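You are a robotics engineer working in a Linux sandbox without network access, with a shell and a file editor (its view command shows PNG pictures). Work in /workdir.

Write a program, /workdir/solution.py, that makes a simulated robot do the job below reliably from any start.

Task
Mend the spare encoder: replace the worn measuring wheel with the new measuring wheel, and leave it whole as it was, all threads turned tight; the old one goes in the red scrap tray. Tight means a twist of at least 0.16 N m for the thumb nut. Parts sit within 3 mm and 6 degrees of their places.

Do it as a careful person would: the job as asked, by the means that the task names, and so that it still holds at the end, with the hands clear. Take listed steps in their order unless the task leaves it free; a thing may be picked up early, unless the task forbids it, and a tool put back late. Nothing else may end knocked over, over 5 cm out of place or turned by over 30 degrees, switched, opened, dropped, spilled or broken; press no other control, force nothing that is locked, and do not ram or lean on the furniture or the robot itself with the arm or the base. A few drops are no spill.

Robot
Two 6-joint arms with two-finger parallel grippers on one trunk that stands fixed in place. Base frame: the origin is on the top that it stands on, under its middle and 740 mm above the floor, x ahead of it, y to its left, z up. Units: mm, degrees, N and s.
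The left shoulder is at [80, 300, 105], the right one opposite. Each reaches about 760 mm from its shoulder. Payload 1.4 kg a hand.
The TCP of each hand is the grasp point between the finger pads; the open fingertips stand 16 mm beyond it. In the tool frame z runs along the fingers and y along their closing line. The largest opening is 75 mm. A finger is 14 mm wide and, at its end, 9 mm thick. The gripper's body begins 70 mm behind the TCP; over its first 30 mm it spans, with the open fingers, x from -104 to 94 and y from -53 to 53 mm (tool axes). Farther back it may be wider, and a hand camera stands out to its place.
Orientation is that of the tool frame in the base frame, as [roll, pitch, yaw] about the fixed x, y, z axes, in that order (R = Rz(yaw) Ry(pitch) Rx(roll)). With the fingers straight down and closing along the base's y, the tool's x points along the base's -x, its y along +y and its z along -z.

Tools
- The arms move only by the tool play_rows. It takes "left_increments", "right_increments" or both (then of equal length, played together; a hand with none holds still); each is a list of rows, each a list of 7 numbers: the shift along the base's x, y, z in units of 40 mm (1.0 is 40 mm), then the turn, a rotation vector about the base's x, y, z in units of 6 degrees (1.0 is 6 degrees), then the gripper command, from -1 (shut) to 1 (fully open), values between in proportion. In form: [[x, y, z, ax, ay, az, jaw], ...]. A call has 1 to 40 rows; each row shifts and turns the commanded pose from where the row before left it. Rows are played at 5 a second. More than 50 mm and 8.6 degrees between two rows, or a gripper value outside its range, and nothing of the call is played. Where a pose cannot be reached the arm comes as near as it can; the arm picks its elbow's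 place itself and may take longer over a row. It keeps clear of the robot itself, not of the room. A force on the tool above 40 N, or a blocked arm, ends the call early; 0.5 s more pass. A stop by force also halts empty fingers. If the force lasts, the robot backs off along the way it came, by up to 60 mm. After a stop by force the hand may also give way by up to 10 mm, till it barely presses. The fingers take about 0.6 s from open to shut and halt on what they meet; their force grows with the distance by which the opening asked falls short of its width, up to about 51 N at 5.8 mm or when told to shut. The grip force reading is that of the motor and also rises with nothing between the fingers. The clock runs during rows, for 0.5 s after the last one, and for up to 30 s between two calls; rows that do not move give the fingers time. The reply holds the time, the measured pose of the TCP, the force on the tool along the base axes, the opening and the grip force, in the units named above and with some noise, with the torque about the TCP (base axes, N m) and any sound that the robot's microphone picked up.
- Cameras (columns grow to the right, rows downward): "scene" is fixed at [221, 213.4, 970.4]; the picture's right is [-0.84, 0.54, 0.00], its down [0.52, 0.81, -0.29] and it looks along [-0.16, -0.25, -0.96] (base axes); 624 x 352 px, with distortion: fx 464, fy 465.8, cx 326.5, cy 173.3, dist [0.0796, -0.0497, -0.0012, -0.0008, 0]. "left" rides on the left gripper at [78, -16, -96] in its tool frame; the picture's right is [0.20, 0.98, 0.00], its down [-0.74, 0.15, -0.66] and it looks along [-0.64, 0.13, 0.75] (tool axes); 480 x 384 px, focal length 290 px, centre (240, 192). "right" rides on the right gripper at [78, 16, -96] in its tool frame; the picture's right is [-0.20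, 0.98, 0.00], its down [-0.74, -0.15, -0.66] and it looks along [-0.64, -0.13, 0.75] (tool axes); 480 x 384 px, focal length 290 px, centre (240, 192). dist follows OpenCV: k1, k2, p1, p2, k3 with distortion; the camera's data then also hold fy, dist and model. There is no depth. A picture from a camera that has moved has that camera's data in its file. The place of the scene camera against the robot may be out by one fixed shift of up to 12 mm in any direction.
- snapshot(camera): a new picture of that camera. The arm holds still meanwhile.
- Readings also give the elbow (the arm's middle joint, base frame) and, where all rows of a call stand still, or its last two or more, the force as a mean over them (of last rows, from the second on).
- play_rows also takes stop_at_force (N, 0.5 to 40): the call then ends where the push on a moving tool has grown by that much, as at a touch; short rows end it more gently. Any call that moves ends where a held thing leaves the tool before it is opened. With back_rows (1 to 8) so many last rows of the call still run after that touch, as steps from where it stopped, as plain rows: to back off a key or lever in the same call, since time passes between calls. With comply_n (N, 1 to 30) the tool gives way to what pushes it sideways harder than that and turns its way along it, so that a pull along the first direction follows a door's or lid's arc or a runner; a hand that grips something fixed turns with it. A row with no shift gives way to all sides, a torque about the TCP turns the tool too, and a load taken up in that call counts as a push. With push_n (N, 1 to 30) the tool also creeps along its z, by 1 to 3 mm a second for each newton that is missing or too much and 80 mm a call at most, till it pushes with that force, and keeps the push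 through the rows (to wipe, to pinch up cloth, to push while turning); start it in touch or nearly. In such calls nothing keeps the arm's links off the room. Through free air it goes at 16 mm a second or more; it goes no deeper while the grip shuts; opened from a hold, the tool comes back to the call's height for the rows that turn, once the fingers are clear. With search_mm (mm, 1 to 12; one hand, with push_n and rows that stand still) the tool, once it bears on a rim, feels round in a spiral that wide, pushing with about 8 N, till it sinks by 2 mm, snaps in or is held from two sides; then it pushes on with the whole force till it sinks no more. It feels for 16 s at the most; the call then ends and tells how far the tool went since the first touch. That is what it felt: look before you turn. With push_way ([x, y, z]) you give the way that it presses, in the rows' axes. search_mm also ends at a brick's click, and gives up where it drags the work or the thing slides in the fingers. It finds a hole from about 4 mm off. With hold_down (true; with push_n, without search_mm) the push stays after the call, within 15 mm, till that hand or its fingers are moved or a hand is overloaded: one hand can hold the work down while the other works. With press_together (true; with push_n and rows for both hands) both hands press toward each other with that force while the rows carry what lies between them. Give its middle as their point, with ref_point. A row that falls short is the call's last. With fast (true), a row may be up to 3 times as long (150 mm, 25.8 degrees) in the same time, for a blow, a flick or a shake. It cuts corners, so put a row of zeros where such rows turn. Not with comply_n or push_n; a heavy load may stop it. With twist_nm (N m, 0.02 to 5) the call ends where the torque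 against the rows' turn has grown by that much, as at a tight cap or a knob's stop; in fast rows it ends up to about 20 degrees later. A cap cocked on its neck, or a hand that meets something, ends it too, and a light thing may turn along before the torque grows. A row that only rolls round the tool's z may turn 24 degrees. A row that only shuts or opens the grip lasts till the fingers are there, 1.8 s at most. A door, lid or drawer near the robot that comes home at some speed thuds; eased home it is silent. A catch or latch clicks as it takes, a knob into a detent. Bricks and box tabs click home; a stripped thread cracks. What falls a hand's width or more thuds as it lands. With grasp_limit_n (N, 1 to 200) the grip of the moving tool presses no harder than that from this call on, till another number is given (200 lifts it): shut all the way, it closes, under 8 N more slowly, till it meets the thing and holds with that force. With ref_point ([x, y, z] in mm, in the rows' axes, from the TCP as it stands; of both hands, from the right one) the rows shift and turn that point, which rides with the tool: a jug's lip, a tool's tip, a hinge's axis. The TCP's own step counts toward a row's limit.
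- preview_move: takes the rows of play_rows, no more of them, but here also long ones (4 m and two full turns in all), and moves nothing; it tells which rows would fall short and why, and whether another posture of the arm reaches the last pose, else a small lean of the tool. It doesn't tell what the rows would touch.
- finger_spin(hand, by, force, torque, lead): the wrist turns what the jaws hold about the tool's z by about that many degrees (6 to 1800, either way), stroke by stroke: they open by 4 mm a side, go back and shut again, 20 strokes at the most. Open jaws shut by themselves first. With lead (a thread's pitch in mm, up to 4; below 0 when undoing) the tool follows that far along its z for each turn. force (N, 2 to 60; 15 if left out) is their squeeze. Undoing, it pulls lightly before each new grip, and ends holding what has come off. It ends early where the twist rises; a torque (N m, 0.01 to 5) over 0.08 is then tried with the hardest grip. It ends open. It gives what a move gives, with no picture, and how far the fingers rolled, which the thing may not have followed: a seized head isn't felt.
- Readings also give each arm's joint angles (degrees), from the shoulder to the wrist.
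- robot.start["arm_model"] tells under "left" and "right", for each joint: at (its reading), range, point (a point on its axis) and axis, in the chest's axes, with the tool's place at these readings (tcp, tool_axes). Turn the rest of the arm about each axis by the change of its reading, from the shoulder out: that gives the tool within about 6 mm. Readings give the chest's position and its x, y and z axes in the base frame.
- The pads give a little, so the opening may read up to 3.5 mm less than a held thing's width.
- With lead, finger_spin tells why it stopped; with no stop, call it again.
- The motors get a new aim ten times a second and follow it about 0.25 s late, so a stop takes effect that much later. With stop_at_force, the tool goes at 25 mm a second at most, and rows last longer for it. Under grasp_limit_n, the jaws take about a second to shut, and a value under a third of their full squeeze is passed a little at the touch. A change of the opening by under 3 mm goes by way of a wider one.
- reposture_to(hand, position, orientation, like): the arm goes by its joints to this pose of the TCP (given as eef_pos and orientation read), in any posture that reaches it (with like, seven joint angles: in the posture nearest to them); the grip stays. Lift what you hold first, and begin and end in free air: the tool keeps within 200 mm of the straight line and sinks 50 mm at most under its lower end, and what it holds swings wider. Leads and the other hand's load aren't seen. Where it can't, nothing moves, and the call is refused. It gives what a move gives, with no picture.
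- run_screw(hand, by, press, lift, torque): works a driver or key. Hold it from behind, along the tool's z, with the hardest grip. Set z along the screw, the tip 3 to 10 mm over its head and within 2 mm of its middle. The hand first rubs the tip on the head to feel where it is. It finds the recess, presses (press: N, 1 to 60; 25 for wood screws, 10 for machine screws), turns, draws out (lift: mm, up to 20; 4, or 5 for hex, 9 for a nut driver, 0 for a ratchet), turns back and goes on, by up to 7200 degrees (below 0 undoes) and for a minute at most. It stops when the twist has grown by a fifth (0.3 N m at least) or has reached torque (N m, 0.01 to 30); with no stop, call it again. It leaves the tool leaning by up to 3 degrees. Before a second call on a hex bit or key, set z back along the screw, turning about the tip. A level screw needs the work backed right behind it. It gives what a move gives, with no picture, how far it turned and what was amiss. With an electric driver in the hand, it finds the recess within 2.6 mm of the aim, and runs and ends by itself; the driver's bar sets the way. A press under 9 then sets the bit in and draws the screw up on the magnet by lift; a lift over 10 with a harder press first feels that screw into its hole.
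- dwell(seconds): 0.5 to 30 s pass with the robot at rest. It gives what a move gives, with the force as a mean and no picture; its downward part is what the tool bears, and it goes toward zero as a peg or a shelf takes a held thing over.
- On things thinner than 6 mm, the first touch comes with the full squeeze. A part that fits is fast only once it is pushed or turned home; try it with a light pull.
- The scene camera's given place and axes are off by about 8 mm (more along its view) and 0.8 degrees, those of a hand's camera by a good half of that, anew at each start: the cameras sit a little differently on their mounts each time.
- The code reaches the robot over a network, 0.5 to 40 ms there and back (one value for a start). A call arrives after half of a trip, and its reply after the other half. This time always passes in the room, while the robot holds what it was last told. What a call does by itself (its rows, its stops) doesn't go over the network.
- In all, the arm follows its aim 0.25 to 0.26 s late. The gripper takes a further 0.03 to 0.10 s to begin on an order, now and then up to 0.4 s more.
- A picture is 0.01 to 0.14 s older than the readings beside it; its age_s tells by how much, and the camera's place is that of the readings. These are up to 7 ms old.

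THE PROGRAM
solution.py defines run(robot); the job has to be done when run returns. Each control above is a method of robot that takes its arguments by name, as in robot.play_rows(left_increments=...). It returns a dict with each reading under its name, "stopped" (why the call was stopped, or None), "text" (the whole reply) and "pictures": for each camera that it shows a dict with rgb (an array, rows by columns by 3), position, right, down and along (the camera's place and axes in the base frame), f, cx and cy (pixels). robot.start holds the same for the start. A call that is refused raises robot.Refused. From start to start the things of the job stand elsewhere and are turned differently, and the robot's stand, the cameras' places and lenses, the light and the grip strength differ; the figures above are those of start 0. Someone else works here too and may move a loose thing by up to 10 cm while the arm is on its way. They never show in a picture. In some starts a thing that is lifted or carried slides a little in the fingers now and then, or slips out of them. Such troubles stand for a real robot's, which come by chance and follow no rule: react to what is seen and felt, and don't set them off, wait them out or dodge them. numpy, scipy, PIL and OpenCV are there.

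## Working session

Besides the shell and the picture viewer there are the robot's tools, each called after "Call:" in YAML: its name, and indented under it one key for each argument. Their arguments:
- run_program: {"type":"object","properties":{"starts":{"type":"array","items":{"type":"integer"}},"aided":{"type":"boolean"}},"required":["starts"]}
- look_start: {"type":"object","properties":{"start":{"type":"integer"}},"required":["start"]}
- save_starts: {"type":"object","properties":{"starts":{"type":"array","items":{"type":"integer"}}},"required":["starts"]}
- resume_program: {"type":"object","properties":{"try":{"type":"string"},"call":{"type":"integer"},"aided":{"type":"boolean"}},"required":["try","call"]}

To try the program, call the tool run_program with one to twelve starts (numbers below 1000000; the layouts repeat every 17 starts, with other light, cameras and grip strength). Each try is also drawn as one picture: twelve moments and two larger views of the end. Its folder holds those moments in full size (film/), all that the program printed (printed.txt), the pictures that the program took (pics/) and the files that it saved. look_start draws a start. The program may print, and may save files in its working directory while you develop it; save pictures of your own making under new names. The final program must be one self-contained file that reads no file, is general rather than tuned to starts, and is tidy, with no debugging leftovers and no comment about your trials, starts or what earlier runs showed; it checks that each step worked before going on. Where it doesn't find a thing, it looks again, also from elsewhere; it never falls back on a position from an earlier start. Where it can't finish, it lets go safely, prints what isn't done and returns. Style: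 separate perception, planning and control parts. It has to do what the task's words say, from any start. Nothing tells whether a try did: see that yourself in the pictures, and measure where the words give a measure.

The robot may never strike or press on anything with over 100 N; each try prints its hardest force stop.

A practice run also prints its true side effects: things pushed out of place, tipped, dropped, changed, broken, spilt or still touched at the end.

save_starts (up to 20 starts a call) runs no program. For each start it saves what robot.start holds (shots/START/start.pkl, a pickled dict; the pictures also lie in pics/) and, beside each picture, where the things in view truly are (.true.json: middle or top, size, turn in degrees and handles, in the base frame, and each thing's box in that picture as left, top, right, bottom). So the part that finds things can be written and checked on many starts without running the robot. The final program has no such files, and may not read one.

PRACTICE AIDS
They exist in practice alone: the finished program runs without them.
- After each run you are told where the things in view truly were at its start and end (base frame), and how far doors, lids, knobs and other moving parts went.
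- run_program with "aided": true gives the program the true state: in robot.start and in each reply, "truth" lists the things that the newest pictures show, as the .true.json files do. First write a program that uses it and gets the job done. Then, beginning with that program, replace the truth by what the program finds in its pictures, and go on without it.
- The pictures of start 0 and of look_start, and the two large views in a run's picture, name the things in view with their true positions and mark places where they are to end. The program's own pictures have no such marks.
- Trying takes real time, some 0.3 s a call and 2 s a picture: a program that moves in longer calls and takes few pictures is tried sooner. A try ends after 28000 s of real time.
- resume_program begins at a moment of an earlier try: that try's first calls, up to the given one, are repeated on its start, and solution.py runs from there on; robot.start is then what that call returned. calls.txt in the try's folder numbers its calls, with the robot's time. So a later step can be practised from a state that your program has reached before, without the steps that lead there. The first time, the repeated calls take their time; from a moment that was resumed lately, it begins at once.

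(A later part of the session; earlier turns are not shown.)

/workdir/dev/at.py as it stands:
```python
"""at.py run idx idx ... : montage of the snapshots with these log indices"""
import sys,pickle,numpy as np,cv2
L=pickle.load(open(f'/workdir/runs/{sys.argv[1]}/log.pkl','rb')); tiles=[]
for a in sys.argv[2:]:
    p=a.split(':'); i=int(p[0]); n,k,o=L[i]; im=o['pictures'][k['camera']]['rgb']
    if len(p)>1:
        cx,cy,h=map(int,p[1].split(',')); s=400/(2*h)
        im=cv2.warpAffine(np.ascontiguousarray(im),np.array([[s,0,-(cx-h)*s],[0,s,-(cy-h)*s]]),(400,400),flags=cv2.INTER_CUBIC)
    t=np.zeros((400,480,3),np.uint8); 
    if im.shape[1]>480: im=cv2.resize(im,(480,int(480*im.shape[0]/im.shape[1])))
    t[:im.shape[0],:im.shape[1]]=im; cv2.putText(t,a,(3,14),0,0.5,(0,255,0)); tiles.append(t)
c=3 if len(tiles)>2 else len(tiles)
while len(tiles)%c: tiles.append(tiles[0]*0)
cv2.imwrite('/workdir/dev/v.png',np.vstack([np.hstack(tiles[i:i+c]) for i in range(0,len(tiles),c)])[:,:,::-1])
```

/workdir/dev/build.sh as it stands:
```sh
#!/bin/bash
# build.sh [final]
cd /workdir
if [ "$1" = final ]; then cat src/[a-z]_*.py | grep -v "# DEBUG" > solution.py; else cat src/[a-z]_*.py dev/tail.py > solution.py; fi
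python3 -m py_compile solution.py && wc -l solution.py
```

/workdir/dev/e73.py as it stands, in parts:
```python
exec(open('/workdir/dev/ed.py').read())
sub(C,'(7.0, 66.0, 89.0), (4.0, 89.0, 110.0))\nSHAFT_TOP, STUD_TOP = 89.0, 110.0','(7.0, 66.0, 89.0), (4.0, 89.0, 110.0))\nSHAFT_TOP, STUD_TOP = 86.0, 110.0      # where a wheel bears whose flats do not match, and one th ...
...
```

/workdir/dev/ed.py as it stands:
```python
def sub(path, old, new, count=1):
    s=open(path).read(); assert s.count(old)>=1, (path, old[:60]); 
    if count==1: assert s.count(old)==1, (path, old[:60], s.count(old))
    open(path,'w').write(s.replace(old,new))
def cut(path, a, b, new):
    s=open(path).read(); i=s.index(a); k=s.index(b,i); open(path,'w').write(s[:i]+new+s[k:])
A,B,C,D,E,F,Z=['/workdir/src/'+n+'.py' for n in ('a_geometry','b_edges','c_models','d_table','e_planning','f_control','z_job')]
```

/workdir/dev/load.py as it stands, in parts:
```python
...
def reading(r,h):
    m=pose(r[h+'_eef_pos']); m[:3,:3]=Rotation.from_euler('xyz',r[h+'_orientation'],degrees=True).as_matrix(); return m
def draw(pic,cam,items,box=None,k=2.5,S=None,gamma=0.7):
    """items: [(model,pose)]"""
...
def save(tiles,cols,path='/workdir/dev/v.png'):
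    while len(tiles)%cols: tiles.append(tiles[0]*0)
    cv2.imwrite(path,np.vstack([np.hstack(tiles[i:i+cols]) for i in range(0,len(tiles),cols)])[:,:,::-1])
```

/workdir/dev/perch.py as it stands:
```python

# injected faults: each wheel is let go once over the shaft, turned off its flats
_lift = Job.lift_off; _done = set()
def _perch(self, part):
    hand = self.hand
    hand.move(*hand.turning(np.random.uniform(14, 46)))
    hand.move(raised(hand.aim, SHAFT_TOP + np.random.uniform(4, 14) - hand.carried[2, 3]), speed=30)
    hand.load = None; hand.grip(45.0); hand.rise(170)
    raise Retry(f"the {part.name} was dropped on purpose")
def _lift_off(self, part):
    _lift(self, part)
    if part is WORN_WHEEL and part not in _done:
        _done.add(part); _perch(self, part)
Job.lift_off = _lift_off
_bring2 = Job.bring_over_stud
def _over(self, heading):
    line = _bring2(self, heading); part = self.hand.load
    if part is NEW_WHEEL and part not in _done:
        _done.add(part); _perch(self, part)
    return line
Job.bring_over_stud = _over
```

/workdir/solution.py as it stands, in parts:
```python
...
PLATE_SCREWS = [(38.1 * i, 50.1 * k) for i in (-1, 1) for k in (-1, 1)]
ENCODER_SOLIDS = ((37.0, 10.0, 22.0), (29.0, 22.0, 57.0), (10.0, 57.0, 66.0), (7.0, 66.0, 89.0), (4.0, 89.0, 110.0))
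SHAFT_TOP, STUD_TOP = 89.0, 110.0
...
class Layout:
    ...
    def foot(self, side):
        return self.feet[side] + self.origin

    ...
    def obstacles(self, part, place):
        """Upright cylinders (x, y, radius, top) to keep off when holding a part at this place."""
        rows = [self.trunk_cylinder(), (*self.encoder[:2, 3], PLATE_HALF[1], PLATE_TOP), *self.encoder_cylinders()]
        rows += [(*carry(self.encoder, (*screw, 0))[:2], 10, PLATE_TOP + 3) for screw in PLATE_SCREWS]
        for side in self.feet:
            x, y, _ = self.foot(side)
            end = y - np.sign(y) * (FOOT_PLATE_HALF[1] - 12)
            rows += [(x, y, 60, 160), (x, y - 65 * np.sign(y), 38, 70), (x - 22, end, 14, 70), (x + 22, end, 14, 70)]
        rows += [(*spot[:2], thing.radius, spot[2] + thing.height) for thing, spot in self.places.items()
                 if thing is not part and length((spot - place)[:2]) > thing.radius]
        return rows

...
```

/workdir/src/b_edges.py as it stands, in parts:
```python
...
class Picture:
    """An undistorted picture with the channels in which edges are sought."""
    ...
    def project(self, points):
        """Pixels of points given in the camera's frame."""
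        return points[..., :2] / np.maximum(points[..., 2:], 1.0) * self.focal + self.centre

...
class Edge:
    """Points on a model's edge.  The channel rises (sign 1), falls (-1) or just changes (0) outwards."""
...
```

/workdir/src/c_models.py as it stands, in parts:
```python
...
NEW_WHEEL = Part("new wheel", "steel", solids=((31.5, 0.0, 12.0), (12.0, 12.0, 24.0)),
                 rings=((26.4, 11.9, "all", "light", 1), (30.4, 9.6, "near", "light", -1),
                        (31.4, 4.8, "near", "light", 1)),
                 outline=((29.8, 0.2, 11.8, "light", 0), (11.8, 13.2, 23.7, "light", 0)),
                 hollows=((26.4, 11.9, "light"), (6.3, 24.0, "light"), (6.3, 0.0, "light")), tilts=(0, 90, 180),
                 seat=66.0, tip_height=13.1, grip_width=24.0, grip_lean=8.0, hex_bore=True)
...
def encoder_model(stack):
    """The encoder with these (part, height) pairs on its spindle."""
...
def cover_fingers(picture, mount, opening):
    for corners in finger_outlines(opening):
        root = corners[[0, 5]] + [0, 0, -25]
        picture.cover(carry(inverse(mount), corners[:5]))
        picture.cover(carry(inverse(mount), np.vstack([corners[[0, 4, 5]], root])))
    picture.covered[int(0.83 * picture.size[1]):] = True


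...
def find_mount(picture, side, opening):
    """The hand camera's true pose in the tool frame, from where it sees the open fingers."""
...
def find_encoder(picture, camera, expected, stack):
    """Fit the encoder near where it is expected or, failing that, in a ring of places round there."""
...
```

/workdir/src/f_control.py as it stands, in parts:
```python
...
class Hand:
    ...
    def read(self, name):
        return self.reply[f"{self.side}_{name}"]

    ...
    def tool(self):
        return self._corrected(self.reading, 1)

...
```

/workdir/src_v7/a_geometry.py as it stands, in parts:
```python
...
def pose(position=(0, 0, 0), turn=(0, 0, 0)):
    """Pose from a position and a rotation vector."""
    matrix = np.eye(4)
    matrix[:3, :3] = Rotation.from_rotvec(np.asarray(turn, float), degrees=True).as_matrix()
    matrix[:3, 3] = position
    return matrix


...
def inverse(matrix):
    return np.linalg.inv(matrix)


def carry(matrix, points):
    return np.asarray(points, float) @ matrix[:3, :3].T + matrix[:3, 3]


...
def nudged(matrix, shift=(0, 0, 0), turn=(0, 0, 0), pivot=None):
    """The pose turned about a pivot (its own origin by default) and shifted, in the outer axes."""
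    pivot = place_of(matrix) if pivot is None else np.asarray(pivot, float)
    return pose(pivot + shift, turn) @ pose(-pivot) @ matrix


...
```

```bash
cd /workdir && sed -n '/^403 /,/^448 /p' runs/045_start399/trace.txt | cut -c1-260 | grep -v preview; python3 dev/at.py 045_start399 323 409 437
```

```text
403 look<sight_on_table<take_from_table<take<fit<per left new m [130, 30, 78] y-33 t0; clamp [196, 63, 5] y23 t0; thumb [203, 146, 11] y-5 t0; worn  [244, -130, 16] y-106 t0
## table washer [201.   52.7  -2.4] 0 73 0.81 39
## hover left [201.   52.6  15. ] heading 0 lean 0 rank 0
405 travel<travel<hover<take_from_table<take<fit<per t560.4 l d[ -1.8   0.6 -13.4   0.   -0.   -0.3] p[196.5, 54.8, 69.4] o[-178.8, 3.7, 119.7] F[0.8, -0.9, 2.7] Mz0.06 w44.5 g0.1 
406 _steer<lower<take_from_table<take<fit<persist t561.1 l d[ -3.9   1.8 -12.    1.2   0.8  -0.4] p[191.9, 57.2, 55.2] o[-178.7, 1.9, 119.0] F[-1.4, 2.3, 1.6] Mz0.09 w44.5 g0.1 
407 _steer<lower<take_from_table<take<fit<persist t561.8 l d[ -0.7   0.1 -12.    0.1   0.1   0. ] p[192.1, 56.3, 47.1] o[-178.7, 2.0, 118.9] F[0.8, -1.3, 6.4] Mz0.1 w44.7 g0.0 
408 _steer<lower<take_from_table<take<fit<persist t562.5 l d[  0.   0. -12.   0.   0.   0.] p[192.3, 56.4, 46.3] o[-178.4, 2.5, 118.9] F[2.2, -2.3, 14.4] Mz0.13 w44.7 g0.0 
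409 look<sight_on_table<take_from_table<take<fit<per left new m [130, 30, 78] y-33 t0; clamp [196, 63, 5] y23 t0; thumb [203, 146, 11] y-5 t0; worn  [244, -130, 16] y-106 t0
## table washer [201.1  53.3  -1.9] 0 112 0.77 37
410 grip<take_from_table<take<fit<persist t563.7 l d[0. 0. 0. 0. 0. 0.] p[190.4, 55.4, 45.7] o[-177.7, 2.6, 118.9] F[1.2, -2.1, 12.9] Mz0.06 w38.2 g0.0 
## miss [  0.5   2.6 -27.8   1.2  -0.3   0.2] 14.5
411 relax<ease_off<lower_round<take_from_table<take< t564.5 l d[ 0.   0.  15.5  0.   0.   0. ] p[190.0, 56.4, 46.6] o[-177.7, 2.4, 118.9] F[-2.0, 4.7, -0.3] Mz0.02 w38.5 g0.1 
412 ease_off<lower_round<take_from_table<take<fit<pe t565.2 l d[0.  0.  1.5 0.  0.  0. ] p[190.1, 56.1, 46.6] o[-177.7, 2.4, 118.9] F[-1.6, 3.5, -0.8] Mz0.0 w38.5 g0.2 
413 ease_off<lower_round<take_from_table<take<fit<pe t565.9 l d[0.  0.  1.5 0.  0.  0. ] p[189.1, 57.6, 47.4] o[-177.8, 1.8, 118.9] F[-0.4, 5.3, -1.0] Mz0.05 w38.5 g0.0 
## Setback: the fingers did not get down to the washer.
414 rise<withdraw<free_hand<persist t569.2 l d[  0.    0.  109.5   0.    0.    0. ] p[189.4, 57.5, 152.0] o[-177.8, 0.8, 118.7] F[-1.1, 4.1, -4.8] Mz-0.04 w38.5 g0.1 
416 travel<travel<go_to_rest<persist t572.4 l d[115.3 231.5 -20.8  -0.7  -0.1  61. ] p[307.1, 288.1, 131.5] o[-178.1, 1.7, 179.1] F[5.6, -1.1, 2.7] Mz-0.05 w38.5 g0.1 
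## hover left [204.7  54.2  16.9] heading -106 lean 22 rank 0
423 travel<travel<hover<study<take_from_table<take<f t579.5 l d[-107.  -231.8  -54.3  -17.2    3.  -165.5] p[201.6, 58.1, 83.8] o[177.7, 22.9, 15.7] F[0.0, -2.8, 2.8] Mz0.08 w74.8 g0.1 
424 look<study<take_from_table<take<fit<persist left new m [130, 30, 78] y-33 t0; clamp [196, 63, 5] y23 t0; thumb [203, 146, 11] y-5 t0; worn  [244, -130, 16] y-106 t0
## spot washer [202.   49.2   0. ] 0.57
## hover left [202.   49.2  17.3] heading 30 lean 0 rank 0
426 travel<travel<hover<study<take_from_table<take<f t585.6 l d[ -2.7  -5.    0.4  18.   16.2 134.1] p[197.2, 53.4, 80.8] o[-178.7, 2.0, 150.4] F[0.1, -1.4, 2.6] Mz-0.06 w74.8 g0.0 
427 look<study<take_from_table<take<fit<persist left new m [130, 30, 78] y-33 t0; clamp [196, 63, 5] y23 t0; thumb [203, 146, 11] y-5 t0; worn  [244, -130, 16] y-106 t0
## spot washer [202.5  52.5   0. ] 0.98
## lying washer [(22, 8, 30), (22, 8, -16), (21, 11, 51), (19, 172, -141), (19, 171, -136), (19, 171, -127), (18, 171, -126)] [206.8  54.7   1.3] [np.float64(0.69)]
## lying washer [(50, 1, 169), (50, 4, 86), (49, 6, 85), (43, 175, -90), (43, 175, -85), (43, 176, -84), (43, 6, 105)] [200.5  53.5   1.6] [np.float64(0.78)]
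## hover left [200.6  53.5  19.3] heading 30 lean 0 rank 0
429 travel<travel<hover<take_from_table<take<fit<per t590.0 l d[-1.4  4.3 -3.  -0.   0.   0.2] p[194.9, 55.9, 75.5] o[-178.9, 1.7, 151.3] F[2.0, -3.3, 2.2] Mz-0.03 w44.9 g0.0 
430 look<sight_on_table<take_from_table<take<fit<per left new m [130, 30, 78] y-33 t0; clamp [196, 63, 5] y23 t0; thumb [203, 146, 11] y-5 t0; worn  [244, -130, 16] y-106 t0
## table washer [201.7  53.   -1.5] 0 163 0.79 38
## hover left [201.8  53.   15.9] heading 30 lean 0 rank 0
432 travel<travel<hover<take_from_table<take<fit<per t592.1 l d[  1.1  -0.5 -13.4  -0.   -0.    0.2] p[197.0, 56.4, 64.4] o[-179.0, 1.9, 151.7] F[-0.5, -1.4, 1.8] Mz0.07 w44.9 g0.1 
433 _steer<lower<take_from_table<take<fit<persist t592.9 l d[ -3.7   1.  -12.   -0.2   1.1  -1.7] p[194.4, 58.7, 51.9] o[-178.3, 0.9, 149.9] F[-1.0, 0.0, 1.5] Mz0.05 w44.9 g0.1 
434 _steer<lower<take_from_table<take<fit<persist t593.6 l d[ -1.9  -0.7 -12.   -0.2   0.2  -0.5] p[192.7, 58.2, 39.7] o[-178.1, 1.1, 149.7] F[0.3, -0.9, 1.4] Mz-0.04 w44.9 g0.1 
435 _steer<lower<take_from_table<take<fit<persist t594.3 l d[-0.7 -0.3 -4.5  0.   0.3 -0.3] p[192.0, 57.1, 36.0] o[-177.9, 0.7, 149.6] F[-0.2, 0.8, 1.6] Mz-0.02 w44.9 g0.0 
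436 _steer<lower<take_from_table<take<fit<persist t595.0 l d[-0.2  0.5 -0.8  0.  -0.1 -0.3] p[192.3, 57.4, 35.1] o[-177.9, 0.6, 149.2] F[-1.9, 2.3, 1.0] Mz0.06 w44.9 g0.0 
437 look<sight_on_table<take_from_table<take<fit<per left new m [130, 30, 78] y-33 t0; clamp [196, 63, 5] y23 t0; thumb [203, 146, 11] y-5 t0; worn  [244, -130, 16] y-106 t0
## table washer [201.6  52.5  -1.9] 0 73 0.88 42
438 grip<take_from_table<take<fit<persist t596.0 l d[0. 0. 0. 0. 0. 0.] p[191.8, 57.6, 33.9] o[-177.8, 0.6, 149.2] F[0.7, 0.2, 1.4] Mz0.07 w37.8 g0.1 
439 _steer<lower<lower_round<take_from_table<take<fi t596.7 l d[-0.2 -0.2 -6.   0.  -0.1  0. ] p[191.9, 57.4, 30.6] o[-177.7, 0.9, 149.2] F[0.4, -0.5, 2.1] Mz0.08 w37.9 g0.1 
440 _steer<lower<lower_round<take_from_table<take<fi t597.5 l d[-0.3 -0.1 -6.   0.2 -0.   0. ] p[191.6, 57.5, 29.8] o[-177.8, 0.9, 149.1] F[1.0, -0.5, 5.8] Mz0.11 w37.8 g0.1 
## miss [ -0.1  -0.2 -12.    0.2   0.    0.1] 6.7
441 relax<ease_off<lower_round<take_from_table<take< t598.2 l d[0.  0.  7.7 0.  0.  0. ] p[191.6, 58.7, 29.6] o[-177.8, 0.8, 149.1] F[-0.7, 1.8, 0.1] Mz0.06 w38.1 g0.1 
442 ease_off<lower_round<take_from_table<take<fit<pe t599.0 l d[0.  0.  1.5 0.  0.  0. ] p[191.1, 59.1, 29.8] o[-178.0, 0.7, 149.0] F[-1.0, 3.6, -1.6] Mz0.03 w37.9 g0.1 
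443 ease_off<lower_round<take_from_table<take<fit<pe t599.7 l d[0.  0.  1.5 0.  0.  0. ] p[190.2, 59.0, 30.1] o[-178.1, 0.6, 148.9] F[-0.4, 3.5, -0.8] Mz0.03 w38.0 g0.0 
444 ease_off<lower_round<take_from_table<take<fit<pe t600.4 l d[0.  0.  1.5 0.  0.  0. ] p[190.2, 59.2, 31.2] o[-178.2, 0.4, 148.8] F[-0.8, 3.5, -2.0] Mz-0.02 w38.0 g0.1 
## Setback: the fingers did not get down to the washer.
445 rise<withdraw<free_hand<persist t604.1 l d[  0.    0.  120.1   0.    0.    0. ] p[190.4, 58.3, 146.1] o[-178.5, -0.3, 148.5] F[-0.4, 0.3, -2.1] Mz-0.07 w38.0 g0.1 
447 travel<travel<go_to_rest<persist t607.3 l d[117.1 232.8 -20.8   0.4  -2.   33.1] p[307.1, 289.0, 131.5] o[-179.4, 0.8, -178.0] F[4.3, -0.6, 1.5] Mz0.05 w38.0 g0.1 
```

View /workdir/dev/v.png

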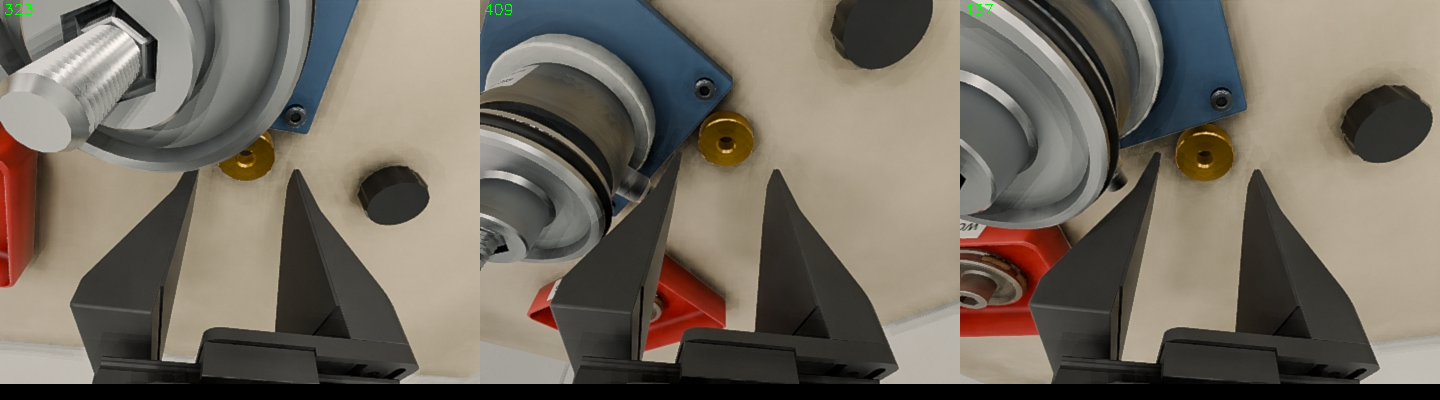

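```bash
cd /workdir && grep -m1 "^## encoder" runs/045_start399/trace.txt; cat > dev/t73.py <<'EOF'
exec(open('/workdir/dev/load.py').read())
import re
run='/workdir/runs/045_start399'
L=pickle.load(open(run+'/log.pkl','rb')); st=L[0][2]
mount=find_mount(Picture(st['pictures']['left']),'left',75.0).pose
enc=pose((130,30,0)); tiles=[]
def gl(eye):
    E=[]
    for x,r in ((37,7),(44,7),(50,5)):
        a=np.radians(np.arange(0,360,20.)); pts=np.c_[np.full(len(a),x),r*np.cos(a),32+r*np.sin(a)]
        E.append(Edge(pts,np.c_[0*a,-np.sin(a),np.cos(a)],np.c_[0*a,np.cos(a),np.sin(a)],'light',0))
    return E
for i in (304,403,409):
    j=i
    while 'left_eef_pos' not in L[j][2]: j-=1
    s=L[j][2]; tool=nudged(reading(s,'left'),(4,4,-2),(2,-1,0.6))
    p=Picture(L[i][2]['pictures']['left']); cover_fingers(p,mount,s['left_grip_width'])
    f=find_encoder(p,tool@mount,enc,[(NEW_WHEEL,66.)]); print(f.share,f.support)
    p.covered[:]=False
    c=p.project(carry(inverse(tool@mount)@f.pose,(40,0,32)))
    tiles.append(draw(p,tool@mount,[(encoder_model([(NEW_WHEEL,66.)]),f.pose),(gl,f.pose)],(c[0],c[1],70),S=480))
save(tiles,3)
EOF
python3 dev/t73.py
```

```text
## encoder [134.7  18.7   0. ] [  6. -10.   0.]
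0.9035087719298246 103
0.847457627118644 100
0.6448598130841121 69
```

View /workdir/dev/v.png

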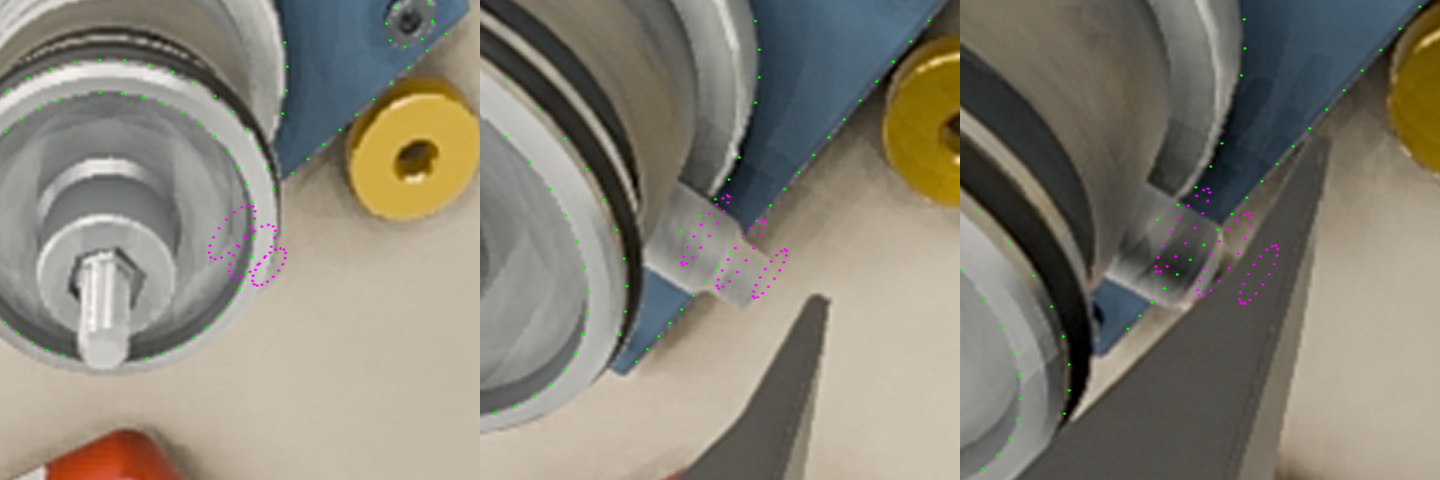

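```bash
cd /workdir && cat > dev/e74.py <<'EOF'
exec(open('/workdir/dev/ed.py').read())
sub(C,'''ENCODER_SOLIDS = (''','''GLAND_REACH, GLAND_TOP = 50.0, 44.0     # the cable gland points at one of the plate's long sides
ENCODER_SOLIDS = (''')
sub(E,'''        for side in self.feet:
            x, y, _ = self.foot(side)
''','''        rows += [(*carry(self.encoder, (way * (GLAND_REACH - 10), 0, 0))[:2], 10, GLAND_TOP) for way in (-1, 1)]
        for side in self.feet:
            x, y, _ = self.foot(side)
''')
EOF
python3 dev/e74.py; cat dev/binj.sh; ls dev/*.py | tr '\n' ' '; dev/build.sh; cat dev/perch.py >> solution.py; python3 -m py_compile solution.py
```

```text
#!/bin/bash
cd /workdir; dev/build.sh >/dev/null; echo "N_DROPS, TILTED = $1, $2" >> solution.py; cat dev/inject.py >> solution.py; python3 -m py_compile solution.py && wc -l solution.py
dev/askew.py dev/at.py dev/ba.py dev/ba2.py dev/ba3.py dev/breakaway.py dev/drops.py dev/e70.py dev/e71.py dev/e72.py dev/e73.py dev/e74.py dev/ed.py dev/feel.py dev/fing.py dev/geo.py dev/inject.py dev/kin.py dev/lib.py dev/load.py dev/m.py dev/mont.py dev/perch.py dev/pulltest.py dev/reach.py dev/seek.py dev/t1.py dev/t10.py dev/t11.py dev/t12.py dev/t2.py dev/t20.py dev/t21.py dev/t22.py dev/t23.py dev/t24.py dev/t25.py dev/t3.py dev/t30.py dev/t31.py dev/t32.py dev/t33.py dev/t34.py dev/t35.py dev/t4.py dev/t40.py dev/t41.py dev/t42.py dev/t43.py dev/t44.py dev/t45.py dev/t5.py dev/t50.py dev/t51.py dev/t52.py dev/t53.py dev/t54.py dev/t55.py dev/t56.py dev/t6.py dev/t60.py dev/t7.py dev/t70.py dev/t71.py dev/t72.py dev/t73.py dev/t8.py dev/t9.py dev/tail.py dev/unused.py dev/vis.py dev/z.py 2009 solution.py
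```

Call:
run_program:
  starts: [380,392,399,412,413,414,415,416,417,418,419,397]
  aided: true

```text
start 380: the program ran to its end; ended at 854 s after 640 calls; force stops 0; side effects: none; picture: runs/046_start380/film.png
truly, at the start (base frame, mm): new measuring wheel middle [122.0, 191.0, 12.0], turned -83.0 degrees; thumb nut middle [130.0, 30.0, 111.0], turned -90.0 degrees; worn measuring wheel middle [130.0, 30.0, 78.0], turned -90.0 degrees; red scrap tray top [222.0, -146.0, 4.0], turned -88.0 degrees; scrap tray middle [222.0, -146.0, 14.0], turned -88.0 degrees
truly, at the end (base frame, mm): new measuring wheel middle [130.0, 30.0, 78.0], turned -149.0 degrees; clamp washer middle [130.0, 30.0, 95.0], turned -98.0 degrees; thumb nut middle [130.0, 30.0, 111.0], turned 14.0 degrees; worn measuring wheel middle [225.0, -147.0, 16.0], turned -167.0 degrees; red scrap tray top [222.0, -146.0, 4.0], turned -88.0 degrees; scrap tray middle [222.0, -146.0, 14.0], turned -88.0 degrees
Setback: the worn wheel was dropped on purpose.
Setback: the fingers did not get down to the new wheel.
Setback: the new wheel was dropped on purpose.
Setback: the encoder was not made out.
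Setback: the thumb nut is not where it was.
Done: the new wheel is on, the thumb nut is tight and the worn wheel is in the tray.

start 392: the program ran to its end; ended at 781 s after 608 calls; force stops 0; side effects: none; picture: runs/046_start392/film.png
truly, at the start (base frame, mm): new measuring wheel middle [198.0, 184.0, 12.0], turned -65.0 degrees; thumb nut middle [130.0, 30.0, 111.0], turned -90.0 degrees; worn measuring wheel middle [130.0, 30.0, 78.0], turned -90.0 degrees; red scrap tray top [190.0, -190.0, 4.0], turned -103.0 degrees; scrap tray middle [190.0, -190.0, 14.0], turned -103.0 degrees
truly, at the end (base frame, mm): new measuring wheel middle [130.0, 30.0, 78.0], turned -150.0 degrees; clamp washer middle [129.0, 30.0, 95.0], turned -105.0 degrees; thumb nut middle [130.0, 30.0, 111.0], turned 10.0 degrees; worn measuring wheel middle [199.0, -198.0, 16.0], turned 146.0 degrees; red scrap tray top [190.0, -190.0, 4.0], turned -103.0 degrees; scrap tray middle [190.0, -190.0, 14.0], turned -103.0 degrees
Setback: the worn wheel was dropped on purpose.
Setback: the new wheel is not where it was.
Setback: the new wheel had first to be drawn out of a corner.
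Setback: the left arm did not get through (out of reach).
Setback: the new wheel was dropped on purpose.
Done: the new wheel is on, the thumb nut is tight and the worn wheel is in the tray.

start 399: the program ran to its end; ended at 755 s after 457 calls; force stops 0; side effects: none; picture: runs/046_start399/film.png
truly, at the start (base frame, mm): new measuring wheel middle [25.0, 147.0, 12.0], turned -57.0 degrees; thumb nut middle [130.0, 30.0, 111.0], turned -90.0 degrees; worn measuring wheel middle [130.0, 30.0, 78.0], turned -90.0 degrees; red scrap tray top [245.0, -125.0, 4.0], turned -105.0 degrees; scrap tray middle [245.0, -125.0, 14.0], turned -105.0 degrees
truly, at the end (base frame, mm): new measuring wheel middle [130.0, 30.0, 78.0], turned -90.0 degrees; clamp washer middle [130.0, 29.0, 95.0], turned -99.0 degrees; thumb nut middle [130.0, 30.0, 111.0], turned 28.0 degrees; worn measuring wheel middle [244.0, -132.0, 16.0], turned -46.0 degrees; red scrap tray top [245.0, -125.0, 4.0], turned -105.0 degrees; scrap tray middle [245.0, -125.0, 14.0], turned -105.0 degrees
Setback: the worn wheel slipped out of the fingers.
Setback: the worn wheel was dropped on purpose.
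Setback: the new wheel was dropped on purpose.
Done: the new wheel is on, the thumb nut is tight and the worn wheel is in the tray.

start 412: the program ran to its end; ended at 706 s after 405 calls; force stops 0; side effects: none; picture: runs/046_start412/film.png
truly, at the start (base frame, mm): new measuring wheel middle [203.0, 171.0, 12.0], turned -40.0 degrees; clamp washer middle [130.0, 30.0, 95.0], turned -90.0 degrees; thumb nut middle [130.0, 30.0, 111.0], turned -90.0 degrees; worn measuring wheel middle [130.0, 30.0, 78.0], turned -90.0 degrees; red scrap tray top [207.0, -195.0, 4.0], turned -101.0 degrees; scrap tray middle [207.0, -195.0, 14.0], turned -101.0 degrees
truly, at the end (base frame, mm): new measuring wheel middle [130.0, 30.0, 78.0], turned 30.0 degrees; clamp washer middle [130.0, 29.0, 95.0], turned -99.0 degrees; thumb nut middle [130.0, 30.0, 111.0], turned 26.0 degrees; worn measuring wheel middle [217.0, -203.0, 16.0], turned -150.0 degrees; red scrap tray top [207.0, -195.0, 4.0], turned -101.0 degrees; scrap tray middle [207.0, -195.0, 14.0], turned -101.0 degrees
Setback: the worn wheel was dropped on purpose.
Setback: the new wheel was dropped on purpose.
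Done: the new wheel is on, the thumb nut is tight and the worn wheel is in the tray.

start 413: the program ran to its end; ended at 846 s after 517 calls; force stops 0; side effects: none; picture: runs/046_start413/film.png
truly, at the start (base frame, mm): new measuring wheel middle [142.0, 167.0, 12.0], turned -43.0 degrees; thumb nut middle [130.0, 30.0, 111.0], turned -90.0 degrees; worn measuring wheel middle [130.0, 30.0, 78.0], turned -90.0 degrees; red scrap tray top [239.0, -124.0, 4.0], turned -70.0 degrees; scrap tray middle [239.0, -124.0, 14.0], turned -70.0 degrees
truly, at the end (base frame, mm): new measuring wheel middle [130.0, 30.0, 78.0], turned 29.0 degrees; clamp washer middle [130.0, 30.0, 95.0], turned -103.0 degrees; thumb nut middle [130.0, 30.0, 111.0], turned 17.0 degrees; worn measuring wheel middle [248.0, -122.0, 16.0], turned -106.0 degrees; red scrap tray top [239.0, -124.0, 4.0], turned -70.0 degrees; scrap tray middle [239.0, -124.0, 14.0], turned -70.0 degrees
Setback: the worn wheel was dropped on purpose.
Setback: the worn wheel is not where it was.
Setback: the new wheel was dropped on purpose.
Done: the new wheel is on, the thumb nut is tight and the worn wheel is in the tray.

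start 414: the program ran to its end; ended at 870 s after 619 calls; force stops 0; side effects: none; picture: runs/046_start414/film.png
truly, at the start (base frame, mm): new measuring wheel middle [122.0, 191.0, 12.0], turned -83.0 degrees; clamp washer middle [130.0, 30.0, 95.0], turned -90.0 degrees; thumb nut middle [130.0, 30.0, 111.0], turned -90.0 degrees; worn measuring wheel middle [130.0, 30.0, 78.0], turned -90.0 degrees; red scrap tray top [222.0, -146.0, 4.0], turned -88.0 degrees; scrap tray middle [222.0, -146.0, 14.0], turned -88.0 degrees
truly, at the end (base frame, mm): new measuring wheel middle [130.0, 30.0, 78.0], turned -149.0 degrees; clamp washer middle [130.0, 30.0, 95.0], turned -98.0 degrees; thumb nut middle [130.0, 30.0, 111.0], turned 29.0 degrees; worn measuring wheel middle [225.0, -150.0, 16.0], turned -166.0 degrees; red scrap tray top [222.0, -146.0, 4.0], turned -88.0 degrees; scrap tray middle [222.0, -146.0, 14.0], turned -88.0 degrees
Setback: the worn wheel was dropped on purpose.
Setback: the worn wheel is not where it was.
Setback: the worn wheel is not where it was.
Setback: the worn wheel is not where it was.
Setback: the worn wheel is not where it was.
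Setback: the worn wheel is not where it was.
Setback: the worn wheel is not where it was.
Setback: the new wheel was dropped on purpose.
Done: the new wheel is on, the thumb nut is tight and the worn wheel is in the tray.

start 415: the program ran to its end; ended at 822 s after 539 calls; force stops 0; side effects: none; picture: runs/046_start415/film.png
truly, at the start (base frame, mm): new measuring wheel middle [32.0, 167.0, 12.0], turned -81.0 degrees; clamp washer middle [130.0, 30.0, 95.0], turned -90.0 degrees; thumb nut middle [130.0, 30.0, 111.0], turned -90.0 degrees; worn measuring wheel middle [130.0, 30.0, 78.0], turned -90.0 degrees; red scrap tray top [203.0, -133.0, 4.0], turned -91.0 degrees; scrap tray middle [203.0, -133.0, 14.0], turned -91.0 degrees
truly, at the end (base frame, mm): new measuring wheel middle [130.0, 30.0, 78.0], turned 30.0 degrees; clamp washer middle [129.0, 30.0, 95.0], turned -97.0 degrees; thumb nut middle [130.0, 30.0, 111.0], turned 28.0 degrees; worn measuring wheel middle [211.0, -132.0, 16.0], turned -161.0 degrees; red scrap tray top [203.0, -133.0, 4.0], turned -91.0 degrees; scrap tray middle [203.0, -133.0, 14.0], turned -91.0 degrees
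Setback: the worn wheel was dropped on purpose.
Setback: the new wheel has slid in the fingers.
Setback: the new wheel was dropped on purpose.
Done: the new wheel is on, the thumb nut is tight and the worn wheel is in the tray.

start 416: the program ran to its end; ended at 842 s after 500 calls; force stops 0; side effects: none; picture: runs/046_start416/film.png
truly, at the start (base frame, mm): new measuring wheel middle [25.0, 147.0, 12.0], turned -57.0 degrees; thumb nut middle [130.0, 30.0, 111.0], turned -90.0 degrees; worn measuring wheel middle [130.0, 30.0, 78.0], turned -90.0 degrees; red scrap tray top [245.0, -125.0, 4.0], turned -105.0 degrees; scrap tray middle [245.0, -125.0, 14.0], turned -105.0 degrees
truly, at the end (base frame, mm): new measuring wheel middle [130.0, 30.0, 78.0], turned -89.0 degrees; clamp washer middle [131.0, 30.0, 95.0], turned -97.0 degrees; thumb nut middle [130.0, 30.0, 111.0], turned 27.0 degrees; worn measuring wheel middle [246.0, -133.0, 16.0], turned -81.0 degrees; red scrap tray top [245.0, -125.0, 4.0], turned -105.0 degrees; scrap tray middle [245.0, -125.0, 14.0], turned -105.0 degrees
Setback: the worn wheel was dropped on purpose.
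Setback: the new wheel is not where it was.
Setback: the new wheel was dropped on purpose.
Setback: the encoder was not made out.
Done: the new wheel is on, the thumb nut is tight and the worn wheel is in the tray.

start 417: the program ran to its end; ended at 777 s after 483 calls; force stops 0; side effects: none; picture: runs/046_start417/film.png
truly, at the start (base frame, mm): new measuring wheel middle [191.0, 211.0, 12.0], turned -37.0 degrees; thumb nut middle [130.0, 30.0, 111.0], turned -90.0 degrees; worn measuring wheel middle [130.0, 30.0, 78.0], turned -90.0 degrees; red scrap tray top [222.0, -174.0, 4.0], turned -104.0 degrees; scrap tray middle [222.0, -174.0, 14.0], turned -104.0 degrees
truly, at the end (base frame, mm): new measuring wheel middle [130.0, 30.0, 78.0], turned -90.0 degrees; clamp washer middle [130.0, 30.0, 95.0], turned -97.0 degrees; thumb nut middle [130.0, 30.0, 111.0], turned -20.0 degrees; worn measuring wheel middle [226.0, -178.0, 16.0], turned -136.0 degrees; red scrap tray top [222.0, -173.0, 4.0], turned -104.0 degrees; scrap tray middle [222.0, -173.0, 14.0], turned -104.0 degrees
Setback: the worn wheel was dropped on purpose.
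Setback: the new wheel was dropped on purpose.
Done: the new wheel is on, the thumb nut is tight and the worn wheel is in the tray.

start 418: the program ran to its end; ended at 676 s after 388 calls; force stops 0; side effects: none; picture: runs/046_start418/film.png
truly, at the start (base frame, mm): new measuring wheel middle [165.0, 234.0, 12.0], turned -79.0 degrees; thumb nut middle [130.0, 30.0, 111.0], turned -90.0 degrees; worn measuring wheel middle [130.0, 30.0, 78.0], turned -90.0 degrees; red scrap tray top [239.0, -118.0, 4.0], turned -91.0 degrees; scrap tray middle [239.0, -118.0, 14.0], turned -91.0 degrees
truly, at the end (base frame, mm): new measuring wheel middle [130.0, 30.0, 78.0], turned 30.0 degrees; clamp washer middle [130.0, 29.0, 95.0], turned -105.0 degrees; thumb nut middle [130.0, 30.0, 111.0], turned 26.0 degrees; worn measuring wheel middle [239.0, -120.0, 16.0], turned -104.0 degrees; red scrap tray top [239.0, -118.0, 4.0], turned -91.0 degrees; scrap tray middle [239.0, -118.0, 14.0], turned -91.0 degrees
Setback: the worn wheel was dropped on purpose.
Setback: the new wheel was dropped on purpose.
Done: the new wheel is on, the thumb nut is tight and the worn wheel is in the tray.

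start 419: the program ran to its end; ended at 667 s after 410 calls; force stops 0; side effects: none; picture: runs/046_start419/film.png
truly, at the start (base frame, mm): new measuring wheel middle [217.0, 192.0, 12.0], turned -105.0 degrees; thumb nut middle [130.0, 30.0, 111.0], turned -90.0 degrees; worn measuring wheel middle [130.0, 30.0, 78.0], turned -90.0 degrees; red scrap tray top [222.0, -135.0, 4.0], turned -84.0 degrees; scrap tray middle [222.0, -135.0, 14.0], turned -84.0 degrees
truly, at the end (base frame, mm): new measuring wheel middle [130.0, 30.0, 78.0], turned -30.0 degrees; clamp washer middle [129.0, 30.0, 95.0], turned -96.0 degrees; thumb nut middle [130.0, 30.0, 111.0], turned 38.0 degrees; worn measuring wheel middle [224.0, -138.0, 16.0], turned -105.0 degrees; red scrap tray top [222.0, -135.0, 4.0], turned -84.0 degrees; scrap tray middle [222.0, -135.0, 14.0], turned -84.0 degrees
Setback: the worn wheel was dropped on purpose.
Setback: the new wheel was dropped on purpose.
Setback: the thumb nut is not where it was.
Done: the new wheel is on, the thumb nut is tight and the worn wheel is in the tray.

start 397: the program ran to its end; ended at 652 s after 433 calls; force stops 0; side effects: none; picture: runs/046_start397/film.png
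truly, at the start (base frame, mm): new measuring wheel middle [122.0, 191.0, 12.0], turned -83.0 degrees; clamp washer middle [130.0, 30.0, 95.0], turned -90.0 degrees; thumb nut middle [130.0, 30.0, 111.0], turned -90.0 degrees; worn measuring wheel middle [130.0, 30.0, 78.0], turned -90.0 degrees; red scrap tray top [222.0, -146.0, 4.0], turned -88.0 degrees; scrap tray middle [222.0, -146.0, 14.0], turned -88.0 degrees
truly, at the end (base frame, mm): new measuring wheel middle [130.0, 30.0, 78.0], turned -150.0 degrees; clamp washer middle [130.0, 29.0, 95.0], turned -98.0 degrees; thumb nut middle [130.0, 30.0, 111.0], turned 27.0 degrees; worn measuring wheel middle [222.0, -149.0, 16.0], turned -166.0 degrees; red scrap tray top [222.0, -146.0, 4.0], turned -88.0 degrees; scrap tray middle [222.0, -146.0, 14.0], turned -88.0 degrees
Setback: the worn wheel was dropped on purpose.
Setback: the new wheel was dropped on purpose.
Done: the new wheel is on, the thumb nut is tight and the worn wheel is in the tray.
```

```bash
cd /workdir && awk '/worn wheel was dropped on purpose/{n=1} n && /^##|look|scene_view|grasp|release/{print substr($0,1,230)} /held worn/{if(n) exit}' runs/046_start414/trace.txt | sed 's/look<[^ ]* //; s/; thumb[^;]*//; s/new m[^;]*//; s/; clamp[^;]*//' | head -100; for s in 380 416; do grep -B8 -A8 "bad fix" runs/046_start$s/trace.txt | grep "^##\|look" | sed 's/look<[^ ]* //; s/; thumb[^;]*//; s/; worn[^;]*//; s/; clamp[^;]*//'| cut -c1-200; done
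```

```text
## Setback: the worn wheel was dropped on purpose.
186 left ; worn  [132, 30, 98] y-77 t6
## fix [ 8.8 24.3 -6.   4.  -1.9 -0. ] 0.96 64
## spindle worn wheel [ 0.5  0.4 18.6 -0.2  0.4 -0. ] 0.54 26
189 scene_view<wide_views<search<locate<persist scene ; worn  [132, 30, 98] y-77 t6
## spot worn wheel [194.7 147.3   0. ] 0.44
## hover left [193.3 147.1  29.9] heading 60 lean 8 rank 0
192 left ; worn  [132, 30, 98] y-77 t6
## spot worn wheel [176.4  76.8   0. ] 0.38
## hover left [175.2  76.1  29.9] heading 90 lean 8 rank 0
195 left ; worn  [132, 30, 98] y-77 t6
## spot worn wheel [181.  49.   0.] 0.45
## hover left [179.6  48.7  29.9] heading 75 lean 8 rank 0
198 left ; worn  [132, 30, 98] y-77 t6
## spot worn wheel [179.2  36.5   0. ] 0.48
## hover left [178.1  37.3  29.9] heading 30 lean 8 rank 0
201 left ; worn  [132, 30, 98] y-77 t6
## spot worn wheel [194. 159.   0.] 0.69
## lying worn wheel [(10, 161, -142), (9, 146, 169), (9, 94, -60), (9, 143, 103), (8, 95, -3), (7, 97, 35), (6, 177, -116)] [174.2  63.2   2.9] [np.float64(0.52)]
## lying worn wheel [(13, 101, 34), (13, 95, -56), (9, 144, 104), (8, 87, -94), (8, 98, -4), (6, 102, -25), (2, 149, 68)] [174.7  48.4  -4.7] [np.float64(0.52)]
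## spot worn wheel [194. 159.   0.] 0.69
## Setback: the worn wheel is not where it was.
## hover left [192.7 159.4  29.9] heading 30 lean 8 rank 0
207 left ; worn  [132, 30, 98] y-77 t6
## spot worn wheel [170.4  55.6   0. ] 0.4
## hover left [193.4 160.2  29.9] heading -15 lean 8 rank 0
210 left ; worn  [132, 30, 98] y-77 t6
## spot worn wheel [207.  172.8   0. ] 0.36
## lying worn wheel [(-5, 92, -56), (-7, 147, 145), (-7, 84, -31), (-8, 151, -164), (-9, 84, 27), (-9, 119, -100), (-10, 134, -99)] [185.3 147.5  -2.5] [np.float64(0.24)]
## spot worn wheel [212. 174.   0.] 0.35
## Setback: the worn wheel is not where it was.
## hover left [211.9 175.4  29.9] heading -45 lean 8 rank 0
215 left ; worn  [132, 30, 98] y-77 t6
## spot worn wheel [213. 174.   0.] 0.44
## hover left [212.  174.9  29.9] heading 0 lean 8 rank 0
218 left ; worn  [132, 30, 98] y-77 t6
## spot worn wheel [213. 174.   0.] 0.38
## lying worn wheel [(-2, 84, -86), (-3, 85, -54), (-5, 143, 130), (-7, 148, 97), (-9, 124, 179), (-10, 128, 93), (-10, 155, 160)] [224.5 164.   -4.5] [np.float64(0.28)]
## spot worn wheel None 0.31
## Setback: the worn wheel is not where it was.
223 left ; worn  [132, 30, 98] y-77 t6
## fix [ 8.2 24.2 -6.   3.9 -2.2 -0.1] 0.98 64
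## spindle worn wheel [-0.3  0.2 19.7 -0.5  0.2 -0. ] 0.5 24
226 scene_view<wide_views<search<locate<persist scene ; worn  [132, 30, 98] y-77 t6
## spot worn wheel [202. 137.   0.] 0.4
## hover left [202.8 138.1  29.9] heading -75 lean 8 rank 0
229 left ; worn  [132, 30, 98] y-77 t6
## spot worn wheel [232. 165.   0.] 0.54
## hover left [230.9 164.2  29.9] heading 75 lean 8 rank 0
232 left ; worn  [132, 30, 98] y-77 t6
## spot worn wheel [151.5 208.8   0. ] 0.49
## hover left [233.1 165.8  29.9] heading -105 lean 8 rank 0
235 left ; worn  [132, 30, 98] y-77 t6
## spot worn wheel [232. 165.   0.] 0.41
## lying worn wheel [(-5, 91, 64), (-7, 143, -154), (-7, 96, 95), (-8, 94, 23), (-8, 90, 120), (-9, 142, -101), (-9, 124, -50)] [227.1 152.5  -7.4] [np.float64(0.24)]
## spot worn wheel None 0.3
## Setback: the worn wheel is not where it was.
240 left ; worn  [132, 30, 98] y-77 t6
## fix [ 8.3 25.6 -6.5  3.4 -2.4 -0. ] 0.94 45
## spindle worn wheel [ 0.9  0.1 17.4 -0.2  0.8 -0. ] 0.44 21
243 scene_view<wide_views<search<locate<persist scene ; worn  [132, 30, 98] y-77 t6
## spot worn wheel [202. 137.   0.] 0.39
## hover left [202.8 138.1  29.9] heading -75 lean 8 rank 0
246 left ; worn  [132, 30, 98] y-77 t6
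## spot worn wheel [269.2 -55.2   0. ] 0.45
## hover left [200.9 136.1  29.9] heading 90 lean 8 rank 0
249 left ; worn  [132, 30, 98] y-77 t6
## spot worn wheel None 0.27
## lying worn wheel [(8, 120, 89), (3, 68, -91), (-2, 71, 179), (-4, 87, -174), (-5, 85, -66), (-6, 120, 50), (-7, 103, 33)] [161.8 126.2   4.7] [np.float64(0.44)]
## lying worn wheel [(-12, 120, 85), (-18, 124, 146), (-18, 121, 51), (-19, 95, 81), (-22, 103, 30), (-24, 65, -95), (-25, 86, 179)] [154.8 137.4  11.1] [np.float64(0.1)]
## spot worn wheel None 0.27
## Setback: the worn wheel is not where it was.
254 left ; worn  [132, 30, 98] y-77 t6
## fix [ 7.3 26.1 -6.   3.4 -2.8  0.2] 0.96 54
## spindle worn wheel [ 0.4  0.3 20.1 -0.3  0.   0. ] 0.5 24
257 scene_view<wide_views<search<locate<persist scene ; worn  [132, 30, 98] y-77 t6
## spot worn wheel [118.9  90.6   0. ] 0.28
## hover right [119.4  89.3  29.9] heading 30 lean 8 rank 0
260 right ; worn  [132, 30, 98] y-77 t6
## spot worn wheel [ 99.6 102.3   0. ] 0.48
## hover right [100.9 101.8  29.9] heading 75 lean 8 rank 0
263 right ; worn  [132, 30, 98] y-77 t6
## spot worn wheel [80.5 69.5  0. ] 0.45
## lying worn wheel [(9, 84, 87), (8, 150, -56), (7, 84, 121), (6, 100, 155), (5, 147, -84), (4, 97, 54), (4, 70, 134)] [122.2  97.5   8. ] [np.float64(0.47)]
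## lying worn wheel [(14, 82, 90), (10, 88, 121), (6, 70, 127), (5, 101, 153), (3, 108, -176), (2, 98, 52), (-1, 172, 69)] [131.7  90.7  17.7] [np.float64(0.45)]
## hover right [131.8  81.1  59. ] heading 12 lean 21 rank 4
309 right ; worn  [132, 30, 98] y-77 t6
## table worn wheel [125.2  89.3  22.6] 84 86 0.53 11
## hover right [124.5  77.7  62.8] heading 7 lean 34 rank 0
315 right ; worn  [132, 30, 98] y-77 t6
## table worn wheel [125.4 107.   20.3] 83 82 0.34 2
## spot worn wheel None 0.06
## Setback: the worn wheel is not where it was.
321 left ; worn  [132, 30, 98] y-77 t6
## fix [ 8.1 25.3 -6.3  3.6 -2.1 -0. ] 0.94 63
## spindle worn wheel [ 0.7  0.7 20.6 -0.4  0.6 -0. ] 0.6 29
326 right ; worn  [132, 30, 98] y-77 t6
## fix [-13.6  22.   -3.1   2.9  -0.3   1.5] 0.86 30
330 right ; worn  [132, 30, 98] y-77 t6
## fix [-14.4  24.9  -4.4   2.4  -0.2   1.6] 0.84 43
## Setback: the new wheel was dropped on purpose.
387 left new m [131, 29, 98] y-136 t5
## bad fix 0.65 66
## Setback: the encoder was not made out.
392 left new m [131, 29, 98] y-136 t5
## fix [-3.2  9.1 -5.8  3.1 -2.6 -0.4] 1.0 42
## spindle new wheel [-0.2 -0.9 18.   1.7  1.   0. ] 0.73 64
## Setback: the new wheel was dropped on purpose.
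277 left new m [129, 31, 98] y-72 t4
## bad fix 0.67 70
## Setback: the encoder was not made out.
282 left new m [129, 31, 98] y-72 t4
## fix [21.2  4.5 -2.9  1.2 -1.6  0.2] 1.0 46
## spindle new wheel [-1.3  1.1 19.2 -1.3 -1.   0. ] 0.64 54
```

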